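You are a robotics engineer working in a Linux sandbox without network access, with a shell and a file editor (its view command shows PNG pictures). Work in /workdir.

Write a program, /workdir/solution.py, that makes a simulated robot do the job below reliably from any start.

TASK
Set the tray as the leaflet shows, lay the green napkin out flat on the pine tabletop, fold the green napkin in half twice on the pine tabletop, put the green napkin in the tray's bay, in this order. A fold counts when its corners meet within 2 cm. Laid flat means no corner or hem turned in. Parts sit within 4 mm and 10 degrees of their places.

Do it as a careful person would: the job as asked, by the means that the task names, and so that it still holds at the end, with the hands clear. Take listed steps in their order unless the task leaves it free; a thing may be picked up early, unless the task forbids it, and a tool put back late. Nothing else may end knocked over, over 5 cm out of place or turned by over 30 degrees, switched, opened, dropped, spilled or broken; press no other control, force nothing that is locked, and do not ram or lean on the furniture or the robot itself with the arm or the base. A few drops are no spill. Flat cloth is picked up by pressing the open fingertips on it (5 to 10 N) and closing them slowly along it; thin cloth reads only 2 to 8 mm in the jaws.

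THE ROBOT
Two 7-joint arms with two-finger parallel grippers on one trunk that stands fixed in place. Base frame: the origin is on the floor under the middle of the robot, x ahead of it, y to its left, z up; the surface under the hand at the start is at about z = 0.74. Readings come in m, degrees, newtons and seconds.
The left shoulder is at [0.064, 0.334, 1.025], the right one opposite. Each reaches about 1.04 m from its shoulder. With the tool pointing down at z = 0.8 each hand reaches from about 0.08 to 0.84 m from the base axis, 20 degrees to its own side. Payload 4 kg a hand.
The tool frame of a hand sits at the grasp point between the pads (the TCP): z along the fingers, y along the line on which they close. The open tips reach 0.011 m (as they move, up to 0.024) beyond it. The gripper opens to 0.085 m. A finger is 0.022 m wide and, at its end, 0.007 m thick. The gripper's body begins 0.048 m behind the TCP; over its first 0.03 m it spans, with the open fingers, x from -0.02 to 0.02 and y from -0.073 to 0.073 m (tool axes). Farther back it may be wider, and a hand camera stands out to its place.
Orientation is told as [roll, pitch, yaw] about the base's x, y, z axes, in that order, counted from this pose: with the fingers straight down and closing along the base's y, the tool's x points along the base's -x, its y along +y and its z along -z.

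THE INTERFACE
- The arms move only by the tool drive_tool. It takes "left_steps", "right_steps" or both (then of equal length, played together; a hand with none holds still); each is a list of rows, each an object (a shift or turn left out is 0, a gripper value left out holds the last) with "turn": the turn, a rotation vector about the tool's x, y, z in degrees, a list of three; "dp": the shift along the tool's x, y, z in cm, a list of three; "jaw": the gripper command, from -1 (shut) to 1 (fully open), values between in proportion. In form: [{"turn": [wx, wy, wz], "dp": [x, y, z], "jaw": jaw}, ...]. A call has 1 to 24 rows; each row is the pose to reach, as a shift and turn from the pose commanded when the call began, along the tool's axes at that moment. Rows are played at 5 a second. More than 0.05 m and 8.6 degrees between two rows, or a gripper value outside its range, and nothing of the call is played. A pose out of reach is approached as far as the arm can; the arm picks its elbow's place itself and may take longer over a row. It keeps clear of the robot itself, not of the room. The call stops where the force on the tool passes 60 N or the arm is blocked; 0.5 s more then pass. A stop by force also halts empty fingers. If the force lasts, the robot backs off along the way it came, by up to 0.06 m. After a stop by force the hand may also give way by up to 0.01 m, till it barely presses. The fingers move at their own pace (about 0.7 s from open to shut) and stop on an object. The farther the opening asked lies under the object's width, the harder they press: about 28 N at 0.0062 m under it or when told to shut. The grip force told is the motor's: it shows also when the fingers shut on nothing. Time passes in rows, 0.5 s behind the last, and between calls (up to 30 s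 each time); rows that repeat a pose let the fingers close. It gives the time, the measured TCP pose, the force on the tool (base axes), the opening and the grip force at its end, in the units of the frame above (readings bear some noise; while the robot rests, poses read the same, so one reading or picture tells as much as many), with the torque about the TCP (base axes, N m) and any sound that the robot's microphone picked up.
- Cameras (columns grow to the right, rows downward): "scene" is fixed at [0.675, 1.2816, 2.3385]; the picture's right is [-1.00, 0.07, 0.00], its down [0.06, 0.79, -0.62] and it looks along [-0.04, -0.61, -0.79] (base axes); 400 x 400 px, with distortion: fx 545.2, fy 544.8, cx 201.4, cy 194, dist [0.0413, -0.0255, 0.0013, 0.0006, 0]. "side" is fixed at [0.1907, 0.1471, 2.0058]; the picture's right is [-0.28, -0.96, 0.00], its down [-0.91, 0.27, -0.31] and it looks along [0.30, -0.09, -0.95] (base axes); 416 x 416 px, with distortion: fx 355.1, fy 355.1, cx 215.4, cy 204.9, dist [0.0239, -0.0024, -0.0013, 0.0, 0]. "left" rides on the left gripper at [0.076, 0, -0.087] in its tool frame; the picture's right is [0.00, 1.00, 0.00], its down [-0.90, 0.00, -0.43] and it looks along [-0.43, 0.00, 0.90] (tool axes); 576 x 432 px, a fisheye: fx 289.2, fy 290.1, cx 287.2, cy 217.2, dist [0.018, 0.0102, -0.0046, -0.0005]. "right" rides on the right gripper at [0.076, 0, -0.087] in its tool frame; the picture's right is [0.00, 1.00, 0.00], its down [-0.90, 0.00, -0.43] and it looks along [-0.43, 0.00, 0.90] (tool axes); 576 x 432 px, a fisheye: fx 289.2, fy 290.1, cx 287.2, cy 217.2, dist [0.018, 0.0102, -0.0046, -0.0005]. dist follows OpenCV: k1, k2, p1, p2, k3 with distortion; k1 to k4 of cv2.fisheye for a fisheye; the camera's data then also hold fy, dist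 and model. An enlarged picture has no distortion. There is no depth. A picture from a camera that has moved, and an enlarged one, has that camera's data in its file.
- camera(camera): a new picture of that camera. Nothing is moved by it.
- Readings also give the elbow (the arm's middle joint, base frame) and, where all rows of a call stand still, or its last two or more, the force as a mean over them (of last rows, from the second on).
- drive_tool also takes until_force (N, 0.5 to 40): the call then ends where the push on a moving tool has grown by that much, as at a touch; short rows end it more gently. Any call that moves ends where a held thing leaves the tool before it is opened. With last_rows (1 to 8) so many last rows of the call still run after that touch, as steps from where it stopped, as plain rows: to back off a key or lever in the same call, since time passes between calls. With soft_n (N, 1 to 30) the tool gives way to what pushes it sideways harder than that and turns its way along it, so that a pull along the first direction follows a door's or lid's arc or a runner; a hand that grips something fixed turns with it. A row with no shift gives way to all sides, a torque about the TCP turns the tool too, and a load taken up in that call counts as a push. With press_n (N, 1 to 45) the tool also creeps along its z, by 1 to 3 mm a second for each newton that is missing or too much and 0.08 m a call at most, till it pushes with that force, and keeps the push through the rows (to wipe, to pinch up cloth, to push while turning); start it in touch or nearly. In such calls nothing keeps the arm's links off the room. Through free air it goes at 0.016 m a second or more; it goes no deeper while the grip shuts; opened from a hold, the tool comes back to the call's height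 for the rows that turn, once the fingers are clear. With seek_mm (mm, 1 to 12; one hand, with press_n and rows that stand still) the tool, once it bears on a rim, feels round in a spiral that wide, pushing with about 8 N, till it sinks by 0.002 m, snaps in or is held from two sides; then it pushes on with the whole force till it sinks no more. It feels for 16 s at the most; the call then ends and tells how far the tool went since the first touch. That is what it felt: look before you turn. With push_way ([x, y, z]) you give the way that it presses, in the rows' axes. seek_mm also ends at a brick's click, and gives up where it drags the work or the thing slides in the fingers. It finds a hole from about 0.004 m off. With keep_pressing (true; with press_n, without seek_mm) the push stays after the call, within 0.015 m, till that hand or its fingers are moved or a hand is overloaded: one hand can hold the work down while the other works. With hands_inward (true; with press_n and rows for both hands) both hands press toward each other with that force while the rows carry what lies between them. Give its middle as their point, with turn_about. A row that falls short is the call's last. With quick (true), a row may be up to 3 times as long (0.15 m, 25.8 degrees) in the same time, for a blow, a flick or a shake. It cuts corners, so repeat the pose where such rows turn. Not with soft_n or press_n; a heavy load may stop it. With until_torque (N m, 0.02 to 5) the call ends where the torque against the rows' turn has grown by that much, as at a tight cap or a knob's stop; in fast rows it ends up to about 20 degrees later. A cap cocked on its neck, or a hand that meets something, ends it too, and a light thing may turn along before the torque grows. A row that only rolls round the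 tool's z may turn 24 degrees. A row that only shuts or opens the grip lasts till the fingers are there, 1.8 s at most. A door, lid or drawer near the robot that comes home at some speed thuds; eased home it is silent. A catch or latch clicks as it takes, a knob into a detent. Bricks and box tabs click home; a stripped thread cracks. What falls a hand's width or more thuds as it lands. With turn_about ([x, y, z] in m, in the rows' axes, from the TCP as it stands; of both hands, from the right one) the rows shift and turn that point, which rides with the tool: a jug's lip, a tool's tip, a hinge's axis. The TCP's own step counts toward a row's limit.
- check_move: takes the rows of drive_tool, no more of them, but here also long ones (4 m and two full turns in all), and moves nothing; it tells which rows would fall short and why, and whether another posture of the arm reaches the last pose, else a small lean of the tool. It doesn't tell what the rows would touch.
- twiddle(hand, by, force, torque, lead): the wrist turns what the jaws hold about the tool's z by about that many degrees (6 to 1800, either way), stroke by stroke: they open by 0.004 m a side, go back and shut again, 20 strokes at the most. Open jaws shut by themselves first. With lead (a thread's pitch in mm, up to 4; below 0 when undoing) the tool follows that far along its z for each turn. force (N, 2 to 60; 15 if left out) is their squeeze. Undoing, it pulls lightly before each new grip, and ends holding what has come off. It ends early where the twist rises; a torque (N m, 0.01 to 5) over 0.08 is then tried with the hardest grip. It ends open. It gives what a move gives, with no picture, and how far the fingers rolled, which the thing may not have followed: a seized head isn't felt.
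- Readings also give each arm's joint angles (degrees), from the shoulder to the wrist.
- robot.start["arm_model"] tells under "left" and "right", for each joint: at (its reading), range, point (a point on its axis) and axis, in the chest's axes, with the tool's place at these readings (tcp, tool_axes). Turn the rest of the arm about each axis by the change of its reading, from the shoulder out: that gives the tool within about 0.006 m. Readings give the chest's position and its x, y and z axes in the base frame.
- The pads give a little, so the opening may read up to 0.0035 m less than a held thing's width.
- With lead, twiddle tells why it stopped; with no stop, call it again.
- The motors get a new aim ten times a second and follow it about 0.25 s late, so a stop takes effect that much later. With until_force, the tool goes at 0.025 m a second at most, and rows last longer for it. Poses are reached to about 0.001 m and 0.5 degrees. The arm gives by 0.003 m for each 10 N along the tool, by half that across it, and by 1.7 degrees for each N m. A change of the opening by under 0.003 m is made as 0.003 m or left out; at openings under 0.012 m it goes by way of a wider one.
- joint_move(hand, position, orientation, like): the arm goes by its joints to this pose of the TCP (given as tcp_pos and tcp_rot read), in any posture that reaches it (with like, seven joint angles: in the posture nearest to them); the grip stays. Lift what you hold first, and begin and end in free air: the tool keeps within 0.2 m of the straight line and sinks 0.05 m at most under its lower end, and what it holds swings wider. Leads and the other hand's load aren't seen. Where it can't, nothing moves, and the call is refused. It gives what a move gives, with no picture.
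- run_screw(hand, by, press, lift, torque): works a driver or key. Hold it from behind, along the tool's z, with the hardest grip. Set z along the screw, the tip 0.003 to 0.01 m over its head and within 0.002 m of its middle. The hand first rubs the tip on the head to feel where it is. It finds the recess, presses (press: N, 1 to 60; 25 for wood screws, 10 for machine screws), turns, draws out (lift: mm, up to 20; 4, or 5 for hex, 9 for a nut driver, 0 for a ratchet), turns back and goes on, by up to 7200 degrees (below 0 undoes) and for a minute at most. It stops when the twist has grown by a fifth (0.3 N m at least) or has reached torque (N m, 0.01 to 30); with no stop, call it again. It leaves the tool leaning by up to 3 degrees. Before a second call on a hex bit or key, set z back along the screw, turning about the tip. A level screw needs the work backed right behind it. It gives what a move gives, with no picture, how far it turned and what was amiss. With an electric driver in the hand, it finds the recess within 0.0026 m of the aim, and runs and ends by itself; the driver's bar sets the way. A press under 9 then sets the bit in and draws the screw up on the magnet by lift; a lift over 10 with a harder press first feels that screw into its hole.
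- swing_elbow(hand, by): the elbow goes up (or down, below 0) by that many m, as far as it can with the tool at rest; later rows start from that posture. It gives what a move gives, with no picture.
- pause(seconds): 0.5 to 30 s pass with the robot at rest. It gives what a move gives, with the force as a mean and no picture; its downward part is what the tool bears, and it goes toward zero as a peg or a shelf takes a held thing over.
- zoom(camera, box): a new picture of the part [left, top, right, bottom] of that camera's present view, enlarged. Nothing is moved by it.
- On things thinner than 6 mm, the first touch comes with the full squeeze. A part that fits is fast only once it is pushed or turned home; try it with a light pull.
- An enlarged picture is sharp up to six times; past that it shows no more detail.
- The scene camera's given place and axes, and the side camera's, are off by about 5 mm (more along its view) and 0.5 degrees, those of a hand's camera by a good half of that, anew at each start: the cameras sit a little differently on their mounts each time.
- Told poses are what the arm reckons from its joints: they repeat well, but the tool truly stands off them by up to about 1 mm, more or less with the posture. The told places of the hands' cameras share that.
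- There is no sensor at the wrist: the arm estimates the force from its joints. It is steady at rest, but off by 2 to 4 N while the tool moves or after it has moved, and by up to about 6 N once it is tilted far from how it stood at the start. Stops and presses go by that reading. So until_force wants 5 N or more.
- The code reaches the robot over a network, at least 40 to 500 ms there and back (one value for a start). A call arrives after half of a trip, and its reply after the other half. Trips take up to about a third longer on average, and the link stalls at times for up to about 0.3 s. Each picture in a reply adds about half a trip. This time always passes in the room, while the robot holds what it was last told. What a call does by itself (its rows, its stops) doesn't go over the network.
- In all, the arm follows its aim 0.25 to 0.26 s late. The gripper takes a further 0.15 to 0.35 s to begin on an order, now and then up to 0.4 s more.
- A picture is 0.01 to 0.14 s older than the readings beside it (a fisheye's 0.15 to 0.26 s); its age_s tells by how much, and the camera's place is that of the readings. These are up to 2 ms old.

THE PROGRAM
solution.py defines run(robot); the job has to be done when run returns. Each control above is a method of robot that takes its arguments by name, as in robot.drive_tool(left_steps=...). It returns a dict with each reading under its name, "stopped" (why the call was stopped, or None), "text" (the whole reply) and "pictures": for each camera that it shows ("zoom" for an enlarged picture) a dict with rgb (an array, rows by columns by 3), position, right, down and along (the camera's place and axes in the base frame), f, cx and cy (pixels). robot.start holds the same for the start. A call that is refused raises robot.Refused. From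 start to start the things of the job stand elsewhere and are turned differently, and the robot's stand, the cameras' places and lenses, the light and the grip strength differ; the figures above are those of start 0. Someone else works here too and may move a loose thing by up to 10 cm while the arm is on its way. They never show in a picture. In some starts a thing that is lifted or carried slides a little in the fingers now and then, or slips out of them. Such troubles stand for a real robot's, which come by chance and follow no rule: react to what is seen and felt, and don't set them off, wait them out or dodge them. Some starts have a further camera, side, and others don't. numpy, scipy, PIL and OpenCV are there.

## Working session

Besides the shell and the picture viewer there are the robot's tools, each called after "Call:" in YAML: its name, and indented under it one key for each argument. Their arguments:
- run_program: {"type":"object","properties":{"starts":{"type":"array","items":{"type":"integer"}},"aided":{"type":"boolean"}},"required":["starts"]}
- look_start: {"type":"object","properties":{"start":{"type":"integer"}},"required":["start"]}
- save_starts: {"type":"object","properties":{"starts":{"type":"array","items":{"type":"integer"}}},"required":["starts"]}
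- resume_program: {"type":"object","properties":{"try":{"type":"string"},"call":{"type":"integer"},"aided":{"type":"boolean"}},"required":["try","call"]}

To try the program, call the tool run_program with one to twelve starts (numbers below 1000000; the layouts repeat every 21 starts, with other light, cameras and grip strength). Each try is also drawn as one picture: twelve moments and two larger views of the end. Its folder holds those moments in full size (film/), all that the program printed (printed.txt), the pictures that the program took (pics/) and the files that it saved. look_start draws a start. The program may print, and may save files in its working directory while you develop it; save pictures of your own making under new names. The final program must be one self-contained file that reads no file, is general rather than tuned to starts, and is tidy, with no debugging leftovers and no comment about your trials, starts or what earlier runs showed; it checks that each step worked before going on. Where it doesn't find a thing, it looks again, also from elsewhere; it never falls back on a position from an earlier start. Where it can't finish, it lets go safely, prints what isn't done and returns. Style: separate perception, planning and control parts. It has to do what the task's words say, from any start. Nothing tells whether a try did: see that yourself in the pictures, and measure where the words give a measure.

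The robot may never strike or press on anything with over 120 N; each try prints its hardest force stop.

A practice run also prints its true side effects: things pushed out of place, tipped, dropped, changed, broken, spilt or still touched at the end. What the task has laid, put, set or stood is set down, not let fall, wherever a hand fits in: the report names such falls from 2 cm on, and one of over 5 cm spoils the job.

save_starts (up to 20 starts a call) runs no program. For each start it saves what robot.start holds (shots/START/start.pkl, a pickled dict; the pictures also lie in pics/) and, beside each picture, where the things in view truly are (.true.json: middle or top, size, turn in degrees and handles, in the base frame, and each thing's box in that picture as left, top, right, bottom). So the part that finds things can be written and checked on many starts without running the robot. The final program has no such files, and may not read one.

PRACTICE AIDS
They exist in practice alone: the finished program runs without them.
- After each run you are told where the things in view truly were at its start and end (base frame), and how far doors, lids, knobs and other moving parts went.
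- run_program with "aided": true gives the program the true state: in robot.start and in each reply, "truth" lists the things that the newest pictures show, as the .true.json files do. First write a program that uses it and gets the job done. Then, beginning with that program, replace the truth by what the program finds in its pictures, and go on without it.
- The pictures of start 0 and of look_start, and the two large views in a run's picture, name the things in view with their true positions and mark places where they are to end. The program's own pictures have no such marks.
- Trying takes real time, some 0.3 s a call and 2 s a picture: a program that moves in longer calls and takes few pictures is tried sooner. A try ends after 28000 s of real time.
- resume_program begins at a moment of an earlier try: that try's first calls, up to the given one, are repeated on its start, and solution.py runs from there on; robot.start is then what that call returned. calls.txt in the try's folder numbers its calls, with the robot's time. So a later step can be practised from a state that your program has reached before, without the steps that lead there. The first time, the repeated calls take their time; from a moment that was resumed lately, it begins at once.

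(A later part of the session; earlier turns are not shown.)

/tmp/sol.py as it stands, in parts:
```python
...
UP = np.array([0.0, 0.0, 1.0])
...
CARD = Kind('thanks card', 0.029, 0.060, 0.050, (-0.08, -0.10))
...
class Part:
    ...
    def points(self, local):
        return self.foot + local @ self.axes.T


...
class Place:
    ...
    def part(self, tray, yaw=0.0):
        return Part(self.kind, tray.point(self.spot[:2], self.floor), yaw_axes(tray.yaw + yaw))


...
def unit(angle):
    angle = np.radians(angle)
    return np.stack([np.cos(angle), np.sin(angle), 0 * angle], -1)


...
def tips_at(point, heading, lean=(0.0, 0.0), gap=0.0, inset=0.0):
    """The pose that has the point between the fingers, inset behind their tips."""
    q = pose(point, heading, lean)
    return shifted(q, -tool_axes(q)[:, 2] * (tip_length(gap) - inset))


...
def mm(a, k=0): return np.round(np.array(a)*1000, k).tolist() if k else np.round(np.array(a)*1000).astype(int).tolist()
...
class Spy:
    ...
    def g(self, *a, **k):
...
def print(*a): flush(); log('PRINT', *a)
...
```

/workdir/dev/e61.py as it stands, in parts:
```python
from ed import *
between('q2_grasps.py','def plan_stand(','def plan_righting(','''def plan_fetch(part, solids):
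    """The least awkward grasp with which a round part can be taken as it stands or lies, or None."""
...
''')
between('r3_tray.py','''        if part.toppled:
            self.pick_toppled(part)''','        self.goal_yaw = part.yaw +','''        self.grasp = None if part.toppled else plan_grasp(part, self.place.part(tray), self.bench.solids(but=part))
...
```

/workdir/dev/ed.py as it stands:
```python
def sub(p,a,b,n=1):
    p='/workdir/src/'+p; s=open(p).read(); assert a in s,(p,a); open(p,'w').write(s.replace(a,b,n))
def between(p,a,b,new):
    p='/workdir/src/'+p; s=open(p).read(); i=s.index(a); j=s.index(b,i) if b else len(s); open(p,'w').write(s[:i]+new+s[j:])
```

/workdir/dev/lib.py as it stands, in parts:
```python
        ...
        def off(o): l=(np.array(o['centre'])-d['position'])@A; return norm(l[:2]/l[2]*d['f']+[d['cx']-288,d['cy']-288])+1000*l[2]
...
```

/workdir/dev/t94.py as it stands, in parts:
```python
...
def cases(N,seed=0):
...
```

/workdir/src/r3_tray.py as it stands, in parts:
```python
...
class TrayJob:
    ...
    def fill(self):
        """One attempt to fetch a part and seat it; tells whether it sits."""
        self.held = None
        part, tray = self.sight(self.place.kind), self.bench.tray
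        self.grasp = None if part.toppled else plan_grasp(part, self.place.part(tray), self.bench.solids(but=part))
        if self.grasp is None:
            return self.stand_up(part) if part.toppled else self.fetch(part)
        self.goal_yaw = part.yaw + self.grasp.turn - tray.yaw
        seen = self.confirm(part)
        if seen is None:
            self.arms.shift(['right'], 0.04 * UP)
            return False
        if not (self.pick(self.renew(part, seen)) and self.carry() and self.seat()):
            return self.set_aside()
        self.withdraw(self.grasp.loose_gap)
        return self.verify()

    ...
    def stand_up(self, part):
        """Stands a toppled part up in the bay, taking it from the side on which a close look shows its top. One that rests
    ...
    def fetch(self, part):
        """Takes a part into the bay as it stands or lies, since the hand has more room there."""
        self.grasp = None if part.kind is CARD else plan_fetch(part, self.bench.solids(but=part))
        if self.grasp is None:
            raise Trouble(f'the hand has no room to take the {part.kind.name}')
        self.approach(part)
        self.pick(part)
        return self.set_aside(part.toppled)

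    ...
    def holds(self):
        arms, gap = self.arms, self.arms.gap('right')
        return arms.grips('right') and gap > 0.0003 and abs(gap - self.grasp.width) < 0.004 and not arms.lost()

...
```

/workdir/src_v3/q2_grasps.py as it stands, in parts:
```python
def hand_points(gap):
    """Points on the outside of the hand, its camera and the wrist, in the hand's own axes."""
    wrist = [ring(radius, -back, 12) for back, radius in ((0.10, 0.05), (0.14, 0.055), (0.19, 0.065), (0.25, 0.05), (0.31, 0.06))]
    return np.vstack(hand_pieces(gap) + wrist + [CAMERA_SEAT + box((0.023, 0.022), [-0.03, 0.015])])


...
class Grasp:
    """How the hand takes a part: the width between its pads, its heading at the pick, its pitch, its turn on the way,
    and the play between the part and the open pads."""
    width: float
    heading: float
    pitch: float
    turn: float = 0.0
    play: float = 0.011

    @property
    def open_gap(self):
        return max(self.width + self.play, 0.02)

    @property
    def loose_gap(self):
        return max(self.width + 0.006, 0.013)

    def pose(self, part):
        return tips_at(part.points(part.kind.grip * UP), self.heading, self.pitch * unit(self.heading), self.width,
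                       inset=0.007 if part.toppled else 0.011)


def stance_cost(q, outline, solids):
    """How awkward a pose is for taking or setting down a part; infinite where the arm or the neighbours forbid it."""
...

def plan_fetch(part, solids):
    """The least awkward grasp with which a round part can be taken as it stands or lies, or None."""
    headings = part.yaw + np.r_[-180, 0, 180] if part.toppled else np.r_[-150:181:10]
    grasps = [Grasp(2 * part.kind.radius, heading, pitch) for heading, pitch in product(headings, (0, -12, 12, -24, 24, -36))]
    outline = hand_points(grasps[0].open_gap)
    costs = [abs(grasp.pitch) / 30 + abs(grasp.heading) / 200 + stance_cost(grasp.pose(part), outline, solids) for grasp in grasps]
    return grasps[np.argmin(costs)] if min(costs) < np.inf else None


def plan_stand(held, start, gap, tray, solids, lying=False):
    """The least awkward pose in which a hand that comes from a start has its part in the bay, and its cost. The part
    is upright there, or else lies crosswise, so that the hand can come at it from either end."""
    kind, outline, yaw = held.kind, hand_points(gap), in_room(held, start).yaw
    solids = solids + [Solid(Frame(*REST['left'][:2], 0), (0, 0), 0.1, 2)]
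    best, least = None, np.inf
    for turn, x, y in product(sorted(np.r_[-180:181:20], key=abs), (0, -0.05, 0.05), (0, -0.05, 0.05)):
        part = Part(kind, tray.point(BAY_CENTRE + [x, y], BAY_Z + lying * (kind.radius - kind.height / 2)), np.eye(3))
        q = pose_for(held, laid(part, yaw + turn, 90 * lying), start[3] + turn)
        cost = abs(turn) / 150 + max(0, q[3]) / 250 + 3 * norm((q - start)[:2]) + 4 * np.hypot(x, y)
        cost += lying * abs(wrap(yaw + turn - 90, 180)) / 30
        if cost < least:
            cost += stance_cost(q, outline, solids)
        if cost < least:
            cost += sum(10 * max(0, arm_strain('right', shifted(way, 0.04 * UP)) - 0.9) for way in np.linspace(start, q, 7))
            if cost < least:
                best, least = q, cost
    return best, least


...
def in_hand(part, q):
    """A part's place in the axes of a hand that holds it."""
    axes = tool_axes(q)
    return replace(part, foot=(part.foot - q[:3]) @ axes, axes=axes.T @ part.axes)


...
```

```bash
cd /workdir/dev; python - <<'E'
from ed import *
between('q2_grasps.py','''    """How the hand takes a part:''','''    @property
    def open_gap''','''    """How the hand takes a part: the width between its pads, its heading at the pick, its pitch, its turn on the way,
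    the play between the part and the open pads, how much nearer to the part's foot it grips than is usual for
    the kind, and by how much the width may be off."""
    width: float
    heading: float
    pitch: float
    turn: float = 0.0
    play: float = 0.011
    lower: float = 0.0
    leeway: float = 0.004

''')
sub('q2_grasps.py','''        return tips_at(part.points(part.kind.grip * UP), self.heading, self.pitch * unit(self.heading), self.width,
                       inset=0.007 if part.toppled else 0.011)''','''        return tips_at(part.points((part.kind.grip - self.lower) * UP), self.heading, self.pitch * unit(self.heading), self.width,
                       inset=0.007 if part.toppled else 0.011)''')
between('q2_grasps.py','def plan_fetch(','def plan_stand(','''def plan_fetch(part, solids):
    """The least awkward grasp with which a round part can be taken as it stands or lies, or None. A toppled one
    is taken by its sides or else by its ends."""
    kind, width = part.kind, 2 * part.kind.radius
    middle = part.toppled * (kind.grip - kind.height / 2)
    ways = [(0.0, Grasp(width, heading, 0, lower=middle, leeway=0.008)) for heading in np.r_[-150:181:15]]
    if part.toppled and not kind.grooves:
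        ways = [(abs(slew) / 15 + 20 * abs(shift), Grasp(width, part.yaw + turn + slew, 0, lower=middle + shift))
                for turn, slew, shift in product((-180, 0, 180), (0, -15, 15), np.r_[0, -0.3, 0.3] * kind.height)]
        ways += [(0.5, Grasp(kind.height, part.yaw + turn, 0, play=0.013, lower=middle, leeway=0.008)) for turn in (-270, -90, 90, 270)]
    best, least = None, np.inf
    for pitch, (cost, grasp) in product((0, -12, 12, -24, 24, -36, 36), ways):
        grasp, cost = replace(grasp, pitch=pitch), cost + abs(pitch) / 30 + abs(grasp.heading) / 200
        if cost < least:
            cost += stance_cost(grasp.pose(part), hand_points(grasp.open_gap), solids)
            if cost < least:
                best, least = grasp, cost
    return best


''')
sub('r3_tray.py','abs(gap - self.grasp.width) < 0.004 and','abs(gap - self.grasp.width) < self.grasp.leeway and')
sub('r3_tray.py','return self.stand_up(part) if part.toppled else self.fetch(part)','return self.stand_up(part) if part.toppled and part.kind is not CARD else self.fetch(part)')
sub('r3_tray.py',"the hand has no room to take the","the hand has no way to take the")
E
cat > t96.py <<'E'
from t94 import *
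res=Counter(); t0=time.time()
for p,tray,S,f,loc in cases(int(sys.argv[1]),int(sys.argv[2])):
    t=time.time(); g=plan_fetch(p,S); t=time.time()-t
    if g is None: res['none']+=1; continue
    q,c=plan_stand(in_hand(p,g.pose(p)),g.pose(p),g.loose_gap,tray,S,True)
    res['nostand' if q is None else 'end' if g.play>.012 else 'side']+=1
    if q is None or c>4 or t>2: print(p.kind.name[-12:],mm(p.middle),mm(loc),round(p.yaw),g,round(c,1),round(t,1))
print(res,round(time.time()-t0))
E
(python t96.py 100 0 > /tmp/o1 &  python t96.py 100 1 > /tmp/o2; wait); cat /tmp/o1 /tmp/o2 | cut -c1-220
```

```text
hite pumpkin [788, -309, 760] [245, -238] -111 Grasp(width=0.039, heading=0, pitch=-12, turn=0.0, play=0.011, lower=0.0075, leeway=0.008) 4.5 0.1
Counter({'side': 82, 'end': 16, 'none': 2}) 21
Counter({'side': 84, 'end': 14, 'none': 2}) 24
```

```bash
cd /workdir; ls; ls src dev | head -150; wc -l src/*; cat dev/build.sh
```

```text
dev
pics
runs
shots
solution.py
src
src_mirror
src_v1
src_v2
src_v3
start0
dev:
a.png
aims.pk
b.png
b2.py
base.py
build.sh
c2.py
c3.py
cl.py
cloth.py
dbg.py
drops.py
dsum.sh
e60.py
e61.py
e70.py
e71.py
e72.py
e73.py
ed.py
errs.py
f1.pk
first4.py
lib.py
lying.pk
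m.py
mock.py
mont.py
notray.py
pumpk.pk
pumpk2.pk
pumps.pk
recs.py
show.py
solution_v2.py
sum.sh
t1.py
t10.py
t11.py
t12.py
t13.py
t14.py
t15.py
t16.py
t17.py
t18.py
t19.py
t2.py
t20.py
t21.py
t22.py
t23.py
t24.py
t25.py
t26.py
t27.py
t28.py
t29.py
t3.py
t30.py
t31.py
t32.py
t33.py
t4.py
t40.py
t41.py
t42.py
t43.py
t44.py
t45.py
t46.py
t47.py
t48.py
t49.py
t5.py
t50.py
t6.py
t60.py
t61.py
t62.py
t7.py
t70.py
t71.py
t72.py
t73.py
t74.py
t75.py
t76.py
t8.py
t80.py
t81.py
t82.py
t83.py
t84.py
t85.py
t86.py
t87.py
t88.py
t89.py
t9.py
t90.py
t91.py
t92.py
t93.py
t94.py
t95.py
t96.py
topple.py
truth.py
v.py
x1.py
x2.py
x3.py

src:
p0_head.py
p1_camera.py
p2_tray.py
p3_parts.py
p4_napkin.py
q1_poses.py
q2_grasps.py
q3_folds.py
r1_arms.py
r2_bench.py
r3_tray.py
r4_napkin.py
r9_run.py
   196 src/p0_head.py
   170 src/p1_camera.py
    90 src/p2_tray.py
   254 src/p3_parts.py
    83 src/p4_napkin.py
   113 src/q1_poses.py
   247 src/q2_grasps.py
   120 src/q3_folds.py
   118 src/r1_arms.py
   146 src/r2_bench.py
   236 src/r3_tray.py
   221 src/r4_napkin.py
    28 src/r9_run.py
  2022 total
#!/bin/bash
# build.sh [dev files to append]; no args = final program
cd /workdir; cat src/p*.py src/q*.py src/r*.py "$@" > solution.py; python -m pyflakes solution.py 2>/dev/null; python -c "import ast;ast.parse(open('solution.py').read())"; wc -l solution.py
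```

```bash
cd /workdir; cat src/p0_head.py src/p1_camera.py src/p2_tray.py
```

```text
"""Sets the guest tray as its leaflet shows, folds the napkin twice and lays it in the tray's bay.

Lengths are in metres and angles in degrees, in the robot's base frame.
"""
from collections import Counter
from contextlib import suppress
from dataclasses import dataclass, replace
from itertools import product

import cv2
import numpy as np
from scipy import ndimage, optimize
from scipy.spatial.transform import Rotation as Rot

# ======================================================================================================
# The robot and the things of the job
# ======================================================================================================

HANDS = ('left', 'right')
SHOULDER = {'left': np.array([0.064, 0.334, 1.025]), 'right': np.array([0.064, -0.334, 1.025])}
UPPER_ARM, FOREARM, HAND_LENGTH, ELBOW_ROOM = 0.4208, 0.3143, 0.3095, 0.075
FULL_GAP = 0.085
CARRY_RISE, HEADROOM = 0.07, 0.024
CAMERA_SEAT = np.array([0.076, 0.0, -0.087])
CAMERA_AXES = np.array([[0, 1, 0], [-0.9026, 0, -0.4304], [-0.4304, 0, 0.9026]]).T
UP = np.array([0.0, 0.0, 1.0])

TABLE_Z, WALL_GAP = 0.740, 0.04
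TRAY_TOP, SEAT_Z = TABLE_Z + 0.026, TABLE_Z + 0.016
TRAY_HALF = np.array([0.180, 0.115])
BAY_CENTRE, BAY_HALF, BAY_Z = np.array([-0.0625, 0.0]), np.array([0.1113, 0.108]), TABLE_Z + 0.008
WELLS = [(0.138, 0.074, 0.0245), (0.138, -0.074, 0.0245), (0.0795, 0.027, 0.0215), (0.0795, -0.027, 0.0215),
         (0.0795, 0.081, 0.0175), (0.0795, -0.081, 0.0175)]
SLOT, SLOT_HALF = (0.142, 0.0), (0.0015, 0.030)
CARD_BLOCK_HALF, CARD_BLOCK_TOP, CARD_FOOT = (0.0175, 0.045), TABLE_Z + 0.016, TABLE_Z + 0.006
LEAFLET_HALF, LEAFLET_HEIGHT = np.array([0.097, 0.210]), 0.265
CHECK_SIDE, NAPKIN_Z = 0.016, TABLE_Z + 0.001
OPEN, HALVED, QUARTERED = np.array([0.350, 0.350]), np.array([0.350, 0.175]), np.array([0.175, 0.175])
PINE_TINT, WALNUT_TINT, PAPER_TINT = np.array([0.18, 0.31]), np.array([0.12, -0.05]), np.array([-0.12, -0.20])
CREAM_TINT, GREENNESS = np.array([-0.10, -0.10]), np.float32([-1.0, 0.5])


@dataclass(frozen=True)
class Kind:
    """A kind of part. grip is the height at which the pads take it; profile gives the radii and heights of what
    shows the tint; grooves are the bearings of a pumpkin's grooves as it stands in the leaflet."""
    name: str
    radius: float
    height: float
    grip: float
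    tint: tuple
    profile: tuple = ()
    grooves: tuple = ()


PUMPKIN_PROFILE = ((0.009, 0.0), (0.015, 0.005), (0.0185, 0.011), (0.0193, 0.018), (0.0186, 0.024), (0.016, 0.030), (0.010, 0.034))
CAP_PROFILE = ((0.0135, 0.047), (0.0135, 0.052), (0.011, 0.056), (0.006, 0.058))
CUP = Kind('copper cup', 0.023, 0.040, 0.029, (0.30, 0.15), ((0.0231, 0.0), (0.0232, 0.041)))
CANDLE = Kind('votive candle', 0.018, 0.063, 0.056, (-0.07, -0.06), ((0.018, 0.0), (0.018, 0.063)))
CARD = Kind('thanks card', 0.029, 0.060, 0.050, (-0.08, -0.10))
WHITE_PUMPKIN = Kind('mini white pumpkin', 0.0195, 0.033, 0.024, (-0.08, -0.09), PUMPKIN_PROFILE,
                     (25, 54, 90, 120, 166, 201, 239, 266, 305, 340))
ORANGE_PUMPKIN = Kind('mini orange pumpkin', 0.0195, 0.034, 0.024, (0.35, 0.35), PUMPKIN_PROFILE,
                      (18, 58, 90, 124, 155, 202, 238, 273, 301, 340))
SALT = Kind('salt shaker', 0.016, 0.058, 0.038, (0.03, 0.35), CAP_PROFILE)
PEPPER = Kind('pepper shaker', 0.016, 0.058, 0.038, (0.03, 0.35), CAP_PROFILE)
JAR_HEIGHT, JAR_TINT = 0.046, (-0.06, -0.16)


@dataclass(frozen=True, eq=False)
class Part:
    """A part with the middle of its foot at a point; unturned axes are as the leaflet shows it."""
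    kind: Kind
    foot: np.ndarray
    axes: np.ndarray
    support: float = 1.0

    @property
    def yaw(self):
        return wrap(bearing(self.axes[:, 1]) - 90)

    @property
    def tilt(self):
        return np.degrees(np.arccos(np.clip(self.axes[2, 2], -1, 1)))

    @property
    def toppled(self):
        return self.tilt > 25

    @property
    def middle(self):
        return self.foot + self.axes[:, 2] * self.kind.height / 2

    def points(self, local):
        return self.foot + local @ self.axes.T


@dataclass(frozen=True)
class Frame:
    """A place and a turn on the table."""
    x: float
    y: float
    yaw: float

    def point(self, local, z):
        local = np.asarray(local, float)
        return (np.array([self.x, self.y, 0]) + local[..., :1] * unit(self.yaw) + local[..., 1:2] * unit(self.yaw + 90)
                + np.asarray(z)[..., None] * UP)

    def local(self, points):
        offset = np.asarray(points)[..., :2] - [self.x, self.y]
        return np.stack([offset @ unit(self.yaw)[:2], offset @ unit(self.yaw + 90)[:2]], -1)


@dataclass(frozen=True)
class Place:
    """Where in the tray a part belongs, with the heights of the floor and of the rim of its seat."""
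    kind: Kind
    spot: tuple
    floor: float = SEAT_Z
    rim: float = TRAY_TOP

    def part(self, tray, yaw=0.0):
        return Part(self.kind, tray.point(self.spot[:2], self.floor), yaw_axes(tray.yaw + yaw))


LEAFLET_STEPS = (Place(CUP, WELLS[0]), Place(CUP, WELLS[1]),
                 *(Place(CANDLE, well, SEAT_Z + 0.004, SEAT_Z + CUP.height) for well in WELLS[:2]), Place(CARD, SLOT),
                 Place(WHITE_PUMPKIN, WELLS[2]), Place(ORANGE_PUMPKIN, WELLS[3]), Place(SALT, WELLS[4]), Place(PEPPER, WELLS[5]))


class Trouble(Exception):
    """A step did not work."""


def unit(angle):
    angle = np.radians(angle)
    return np.stack([np.cos(angle), np.sin(angle), 0 * angle], -1)


def bearing(vector):
    return np.degrees(np.arctan2(vector[..., 1], vector[..., 0]))


def wrap(angle, period=360):
    return (angle + period / 2) % period - period / 2


def norm(vector):
    return np.linalg.norm(vector, axis=-1)


def direction(vector):
    return vector / norm(vector)[..., None]


def yaw_axes(yaw, tilt=0.0):
    """Axes turned about the upright, and tipped toward where they then face."""
    return Rot.from_euler('ZY', [yaw, tilt], degrees=True).as_matrix()


def argmax(array):
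    return np.unravel_index(np.argmax(array), array.shape)


def grid(xs, ys, cell):
    return np.stack(np.meshgrid(np.arange(*xs, cell), np.arange(*ys, cell), indexing='ij'), -1)


def ring(radius, z, count=48):
    return unit(np.linspace(0, 360, count, endpoint=False)) * radius + z * UP


def box(half, levels):
    return np.array([(x * half[0], y * half[1], z) for z in levels for x, y in ((1, 1), (-1, 1), (-1, -1), (1, -1))])


def square(centre, half, height=0.0):
    return centre + box((half, half), [0, height])


def tip_length(gap):
    """How far the fingertips reach beyond the TCP at an opening."""
    return np.interp(gap, [0, 0.02, 0.035, 0.05, 0.07, FULL_GAP], [0.0245, 0.024, 0.0228, 0.0207, 0.016, 0.011])


def hand_pieces(gap):
    """Convex pieces that make up the fingers and the palm at an opening, as points in the hand's own axes."""
    def section(back, side):
        thick = np.interp(back, [0, 0.015, 0.0375, 0.051, 0.085], [0.007, 0.009, 0.016, 0.032, 0.067 - gap / 2])
        wide = np.interp(back, [0.025, 0.035, 0.055], [0.011, 0.014, 0.020])
        inner = np.interp(back, [0.045, 0.07], [gap / 2, 0.005])
        return [(x, side * y, tip_length(gap) - back) for x in (-wide, 0, wide) for y in np.linspace(inner, gap / 2 + thick, 3)]

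    fingers = [np.array(section(back, side) + section(back + 0.0085, side)) for back in np.r_[0:0.08:0.0085] for side in (-1, 1)]
    return fingers + [ring(0.038, -0.075, 12), np.vstack([box((0.02, y), [-0.048, -0.075]) for y in (0.01, 0.03)])]


# ======================================================================================================
# Perception
# ======================================================================================================
# Things are told from the table by their tint, the logarithms of red over green and of green over blue,
# which neither the wood's grain nor shadows change much. Tints are counted from the table's own.

@dataclass
class Camera:
    """What has been learnt of a hand camera: its seat's error (shift, turn) and the table's tint in it."""
    mount: np.ndarray
    table_tint: np.ndarray = None


class Picture:
    """One picture of a hand camera, placed by the hand's own reading."""

    def __init__(self, data, camera, tcp, gap):
        self.camera = camera
        self.height, self.width = data['rgb'].shape[:2]
        self.focal = np.array([data['f'], data.get('fy', data['f'])])
        self.centre = np.array([data['cx'], data['cy']])
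        self.lens = np.array(data['dist']) if data.get('model') == 'fisheye' else None
        self.told_axes = Rot.from_matrix(np.c_[data['right'], data['down'], data['along']])
        self.told_position = tcp + self.told_axes.apply(CAMERA_SEAT @ CAMERA_AXES)
        self.clear = self._clear_of_hand(gap)
        logs = np.log(cv2.GaussianBlur(np.asarray(data['rgb'], np.float32), (0, 0), 0.8) + 6)
        red = logs[..., 0]
        self.glare = np.clip((red - max(red.max() - 0.12, np.median(red) + 0.12)) / 0.08, 0, 1)
        self.headroom = red.max() - red
        self.shade = logs.mean(-1)
        self.tint = logs[..., :2] - logs[..., 1:]
        if camera.table_tint is None:
            camera.table_tint = self._table_tint()
        self.tint -= camera.table_tint

    @property
    def position(self):
        return self.told_position + self.told_axes.apply(self.camera.mount[:3])

    @property
    def axes(self):
        return (self.told_axes * Rot.from_rotvec(self.camera.mount[3:])).as_matrix()

    def project(self, points):
        local = (np.asarray(points, float) - self.position) @ self.axes
        flat, depth = local[..., :2], local[..., 2:]
        if self.lens is None:
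            return np.clip(flat / np.maximum(depth, 1e-4), -9, 9) * self.focal + self.centre
        radius = norm(flat)[..., None] + 1e-12
        angle = np.minimum(np.arctan2(radius, depth), 1.5)
        return flat / radius * angle * np.polyval(np.r_[self.lens[3::-1], 1], angle ** 2) * self.focal + self.centre

    def sample(self, image, points, border=cv2.BORDER_REPLICATE):
        """Values of an image of this picture's size at points in space."""
        pixels = self.project(points).astype(np.float32)
        grid = pixels.reshape(-1, pixels.shape[-2], 2)
        values = cv2.remap(image, grid[..., 0], grid[..., 1], cv2.INTER_LINEAR, borderMode=border)
        return values.reshape(pixels.shape[:-1] + image.shape[2:])

    def sees(self, points):
        return self.sample(self.clear, points, cv2.BORDER_CONSTANT) > 0.99

    def tinged(self, tint):
        """How far each pixel lies from the table's tint (0) toward another (1)."""
        return self.tint @ np.float32(tint / np.dot(tint, tint))

    def likeness(self, tint):
        """From 0 to 1, how much each pixel looks like a tint."""
        return np.clip(self.tinged(tint) - abs(self.tinged([-tint[1], tint[0]])), 0, 1)

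    def _clear_of_hand(self, gap):
        clear = np.ones((self.height, self.width), np.float32)
        if self.lens is not None:
            rows, columns = np.indices(clear.shape)
            clear[np.hypot(columns - self.centre[0], rows - self.centre[1]) > 1.07 * self.focal[0]] = 0
        for piece in hand_pieces(gap):
            pixels = self.project(self.told_position + self.told_axes.apply((piece - CAMERA_SEAT) @ CAMERA_AXES))
            cv2.fillConvexPoly(clear, cv2.convexHull(pixels.astype(np.int32)), 0)
        return clear

    def _table_tint(self):
        below = Frame(*self.position[:2], 0).point(grid((-0.25, 0.25), (-0.35, 0.35), 0.004), TABLE_Z)
        tints, shades = (self.sample(image, below)[self.sees(below)] for image in (self.tint, self.shade))
        tints, tint = tints[shades > np.percentile(shades, 40)], PINE_TINT
        for spread in (0.14, 0.09, 0.06, 0.04, 0.03):
            tint = np.median(np.vstack([tints[norm(tints - tint) < spread], tint]), axis=0)
        return tint


@dataclass(frozen=True, eq=False)
class Contour:
    """Points on an edge, with the way across it in which an image falls by about 1."""
    picture: Picture
    image: np.ndarray
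    points: np.ndarray
    across: np.ndarray

    def trace(self, reach):
        """How far across the edge truly lies at each point, how much the image falls there, and whether it is in view."""
        pixel = np.median(norm(self.points - self.picture.position)) / self.picture.focal[0]
        blur = max(reach / 7, pixel)
        steps = np.linspace(-1, 1, 49) * (reach + 2 * blur)
        along = np.cross(self.across, direction(self.points - self.picture.position))
        lines = self.points[:, None] + self.across[:, None] * steps[:, None]
        profile = sum(self.picture.sample(self.image, lines + side * blur * along[:, None]) for side in (-1.5, 0, 1.5)) / 3
        sigma = blur / (steps[1] - steps[0])
        fall = -3 * sigma * ndimage.gaussian_filter1d(profile, sigma, order=1, mode='nearest')
        peaks = (fall[:, 1:-1] >= fall[:, :-2]) & (fall[:, 1:-1] > fall[:, 2:])
        best = 1 + np.argmax(peaks * fall[:, 1:-1] * np.exp(-(steps[1:-1] / reach) ** 2), axis=1)
        before, peak, after = (fall[np.arange(len(best)), best + k] for k in (-1, 0, 1))
        fine = np.clip((after - before) / np.maximum(2 * (2 * peak - before - after), 1e-9), -1, 1)
        offset = steps[best] + fine * (steps[1] - steps[0])
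        seen = self.picture.sees(self.points[:, None] + self.across[:, None] * np.r_[-3, 3][:, None] * pixel).all(1)
        return offset, np.where(abs(offset) < reach, peak, 0), seen


def contour_round(picture, image, corners, spacing, falls_outward=True):
    """The contour along a convex polygon in space."""
    sides = np.roll(corners, -1, axis=0) - corners
    normals = np.cross(sides, direction(corners + sides / 2 - picture.position))
    ends = np.cumsum(norm(normals))
    stations = np.arange(spacing / 2, ends[-1], spacing)
    side = np.searchsorted(ends, stations)
    points = corners[side] + sides[side] * (1 - (ends[side] - stations) / norm(normals[side]))[:, None]
    across = direction(normals[side])
    outward = np.sum(across * (points - corners.mean(0))) > 0
    return Contour(picture, image, points, across if outward == falls_outward else -across)


def silhouette(picture, image, points, spacing):
    """The contour round a convex body."""
    local = (points - picture.position) @ picture.axes
    hull = cv2.convexHull(np.float32(local[:, :2] / np.maximum(local[:, 2:], 0.01)), returnPoints=False)
    return contour_round(picture, image, points[hull[:, 0]], spacing)


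def fit_body(contours_of, origin, axes, freedom, reaches, camera=None, tolerance=0.0008):
    """Shifts and turns a body until its contours lie on the edges in the pictures.

    freedom tells how far it may be off along and about its own axes. With a camera, that camera's seat is
    corrected too. Returns the body's place and the share of its contours that found an edge.
    """
    freedom = np.r_[freedom[:3], np.radians(freedom[3:]), [0.0015] * 3, [0.002] * 3] * np.repeat([1, camera is not None], 6)
    free = freedom > 0
    drift = np.r_[np.zeros(6), camera.mount if camera else np.zeros(6)]
    support = 0.0
    for reach in reaches:
        rows, traces = [], []
        for contour in contours_of(origin, axes):
            picture, points, across = contour.picture, contour.points, contour.across
            traces.append(contour.trace(reach))
            rows.append(np.c_[across @ axes, np.cross(points - origin, across) @ axes, -across @ picture.axes,
                              np.cross(across, points - picture.position) @ picture.axes])
        offsets, falls, seen = (np.concatenate(column) for column in zip(*traces))
        if seen.sum() < 12:
            return origin, axes, 0.0
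        slopes, offsets, falls = np.vstack(rows)[seen][:, free], offsets[seen], falls[seen]
        step = np.zeros(12)
        for scale in np.geomspace(reach, max(reach / 5, 0.0003), 6):
            weights = np.clip(falls * 2, 0, 1) / (1 + ((offsets - slopes @ step[free]) / scale) ** 2) ** 2 / 0.001 ** 2
            step[free] = np.linalg.solve(slopes.T * weights @ slopes + np.diag(freedom[free] ** -2),
                                         slopes.T * weights @ offsets - drift[free] / freedom[free] ** 2)
        drift += step
        origin, axes = origin + axes @ step[:3], axes @ Rot.from_rotvec(step[3:6]).as_matrix()
        if camera:
            camera.mount = drift[6:].copy()
        support = np.mean((falls > 0.25) & (abs(offsets - slopes @ step[free]) < tolerance))
    return origin, axes, support


def tray_contours(picture, origin, axes):
    height = TRAY_TOP - TABLE_Z
    rims = [ring(radius, height) + [x, y, 0] for x, y, radius in WELLS]
    rims += [box(SLOT_HALF, [height]) + [*SLOT, 0], box(BAY_HALF, [height]) + [*BAY_CENTRE, 0]]
    outline = silhouette(picture, picture.tint[..., 0] / 0.12, origin + box(TRAY_HALF, [0, height]) @ axes.T, 0.004)
    shade = picture.shade / 0.2
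    return [outline] + [contour_round(picture, shade, origin + rim @ axes.T, 0.003, False) for rim in rims]


def fit_tray(pictures, tray, reach, camera=None, movable=True):
    """The tray's place near a guess, and how well the pictures bear it out."""
    origin, axes, support = fit_body(
        lambda *place: [contour for picture in pictures for contour in tray_contours(picture, *place)],
        tray.point((0, 0), TABLE_Z), yaw_axes(tray.yaw), np.array([0.02, 0.02, 0, 0, 0, 5]) * movable,
        np.r_[np.geomspace(reach, 0.002, 5), 0.0015, 0.0015], camera)
    return Frame(*origin[:2], bearing(axes[:, 0])), support


def refit_tray(picture, tray, spot):
    """The same from one close picture, and true to the line of sight to a spot on the tray. Its height is left free,
    or a slight error of scale would pull the fit to one side."""
    fits = [fit_body(lambda *place: tray_contours(picture, *place), tray.point((0, 0), TABLE_Z + rise), yaw_axes(tray.yaw),
                     np.array([0.02, 0.02, 0.004, 0, 0, 5]), np.r_[np.geomspace(0.006, 0.002, 5), 0.0015, 0.0015])
            for rise in (-0.001, 0.003)]
    origin, axes, support = max(fits, key=lambda fit: fit[2])
    sight = tray.point(spot[:2], TRAY_TOP) - picture.position
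    return Frame(*(origin + sight * (TABLE_Z - origin[2]) / sight[2])[:2], bearing(axes[:, 0])), support


def calibrate(pictures, tray, movable=True):
    """Corrects the seat of the camera that took the pictures, so that all of them show the tray in one place.
    Returns that place, and how well the last picture bears it out."""
    camera, wells = pictures[0].camera, (0.115, 0)
    seen = [fit_tray([picture], tray, 0.02)[0].point(wells, 0) - tray.point(wells, 0) for picture in pictures]
    slopes = np.vstack([np.c_[np.eye(2) * movable, -picture.axes[:2]] for picture in pictures] + [np.diag([0.01, 0.01, 0.3, 0.3, 0.3])])
    shift = np.linalg.lstsq(slopes, np.r_[np.array(seen)[:, :2].ravel(), np.zeros(5)], rcond=None)[0]
    camera.mount[:3] += shift[2:]
    tray = fit_tray(pictures, replace(tray, x=tray.x + shift[0], y=tray.y + shift[1]), 0.008, camera, movable)[0]
    return tray, fit_tray(pictures[-1:], tray, 0.002, movable=False)[1]


def find_tray(picture):
    """The tray anywhere in a picture, or None."""
    cell, best, most = 0.004, None, 0.4
    inner = np.round(2 * TRAY_HALF / cell).astype(int)
    walnut = np.clip(picture.tinged(WALNUT_TINT), 0, 1)
    for yaw in np.r_[-40:41:4]:
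        cells = Frame(*picture.position[:2], yaw).point(grid((-0.5, 0.5), (-0.6, 0.6), cell), TRAY_TOP)
        votes = (2 * picture.sample(walnut, cells) - 1) * picture.sees(cells)
        inside, around = (ndimage.uniform_filter(votes, size, mode='constant') * size.prod() for size in (inner, inner + 8))
        score = (2 * inside - around) / inner.prod()
        if score.max() > most:
            best, most = Frame(*cells[argmax(score)][:2], yaw), score.max()
    return best and fit_tray([picture], best, 0.015)[0]


def find_leaflet(picture, tray):
    """The near right corner of the leaflet's stand behind the tray, or None."""
    cells = tray.point(grid((0.185, 0.42), (-0.30, 0.30), 0.002), TABLE_Z)
    paper = ndimage.binary_opening((picture.sample(picture.tinged(PAPER_TINT), cells) > 0.4) & picture.sees(cells), np.ones((4, 4)))
    patches, count = ndimage.label(paper)
    sizes = np.bincount(patches.ravel())[1:]
    if not count or sizes.max() < 1500:
        return None
    corner = np.percentile(tray.local(cells[patches == sizes.argmax() + 1]), 0.3, axis=0) - 0.002
    return Frame(*tray.point(corner, 0)[:2], tray.yaw)


def table_edge(pictures, origin, outward, half):
    """How far the tabletop reaches from a point on it toward a bearing; or None. That is to the first line at which
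    the pine ends in all pictures that show it, for lines on the floor show in different places."""
    cell = 0.001
    cells = Frame(*origin[:2], outward).point(grid((0, 0.55), (-half, half), cell)[:, ::4], TABLE_Z)
    shares, views, sharpness = [], 0, 0
    for picture in pictures:
        colours = np.dstack([picture.sample(picture.tint, cells), picture.sample(picture.shade, cells) / 3])
        change = norm(ndimage.gaussian_filter(colours, (2, 3, 0), order=(1, 0, 0))) * 5
        pine = ndimage.uniform_filter1d(np.float32(norm(colours[..., :2]) < 0.12), 9, axis=0)
        seen = ndimage.minimum_filter1d(picture.sees(cells), 25, axis=0)
        ends = ndimage.maximum_filter1d((change > 0.03) * np.roll(pine, 7, axis=0), 5, axis=0)
        in_view = seen.mean(1) > 0.3
        shares.append(np.where(in_view, (ends * seen).sum(1) / (seen.sum(1) + 1), 1))
        views, sharpness = views + in_view, sharpness + (np.minimum(change, 0.5) * seen).sum(1)
    share = np.min(shares, axis=0) * (views > 1)
    if share.max() <= 0.56:
        return None
    first = np.argmax(share > max(0.56, 0.72 * share.max()))
    return (first + np.argmax(sharpness[first:first + 14])) * cell
```

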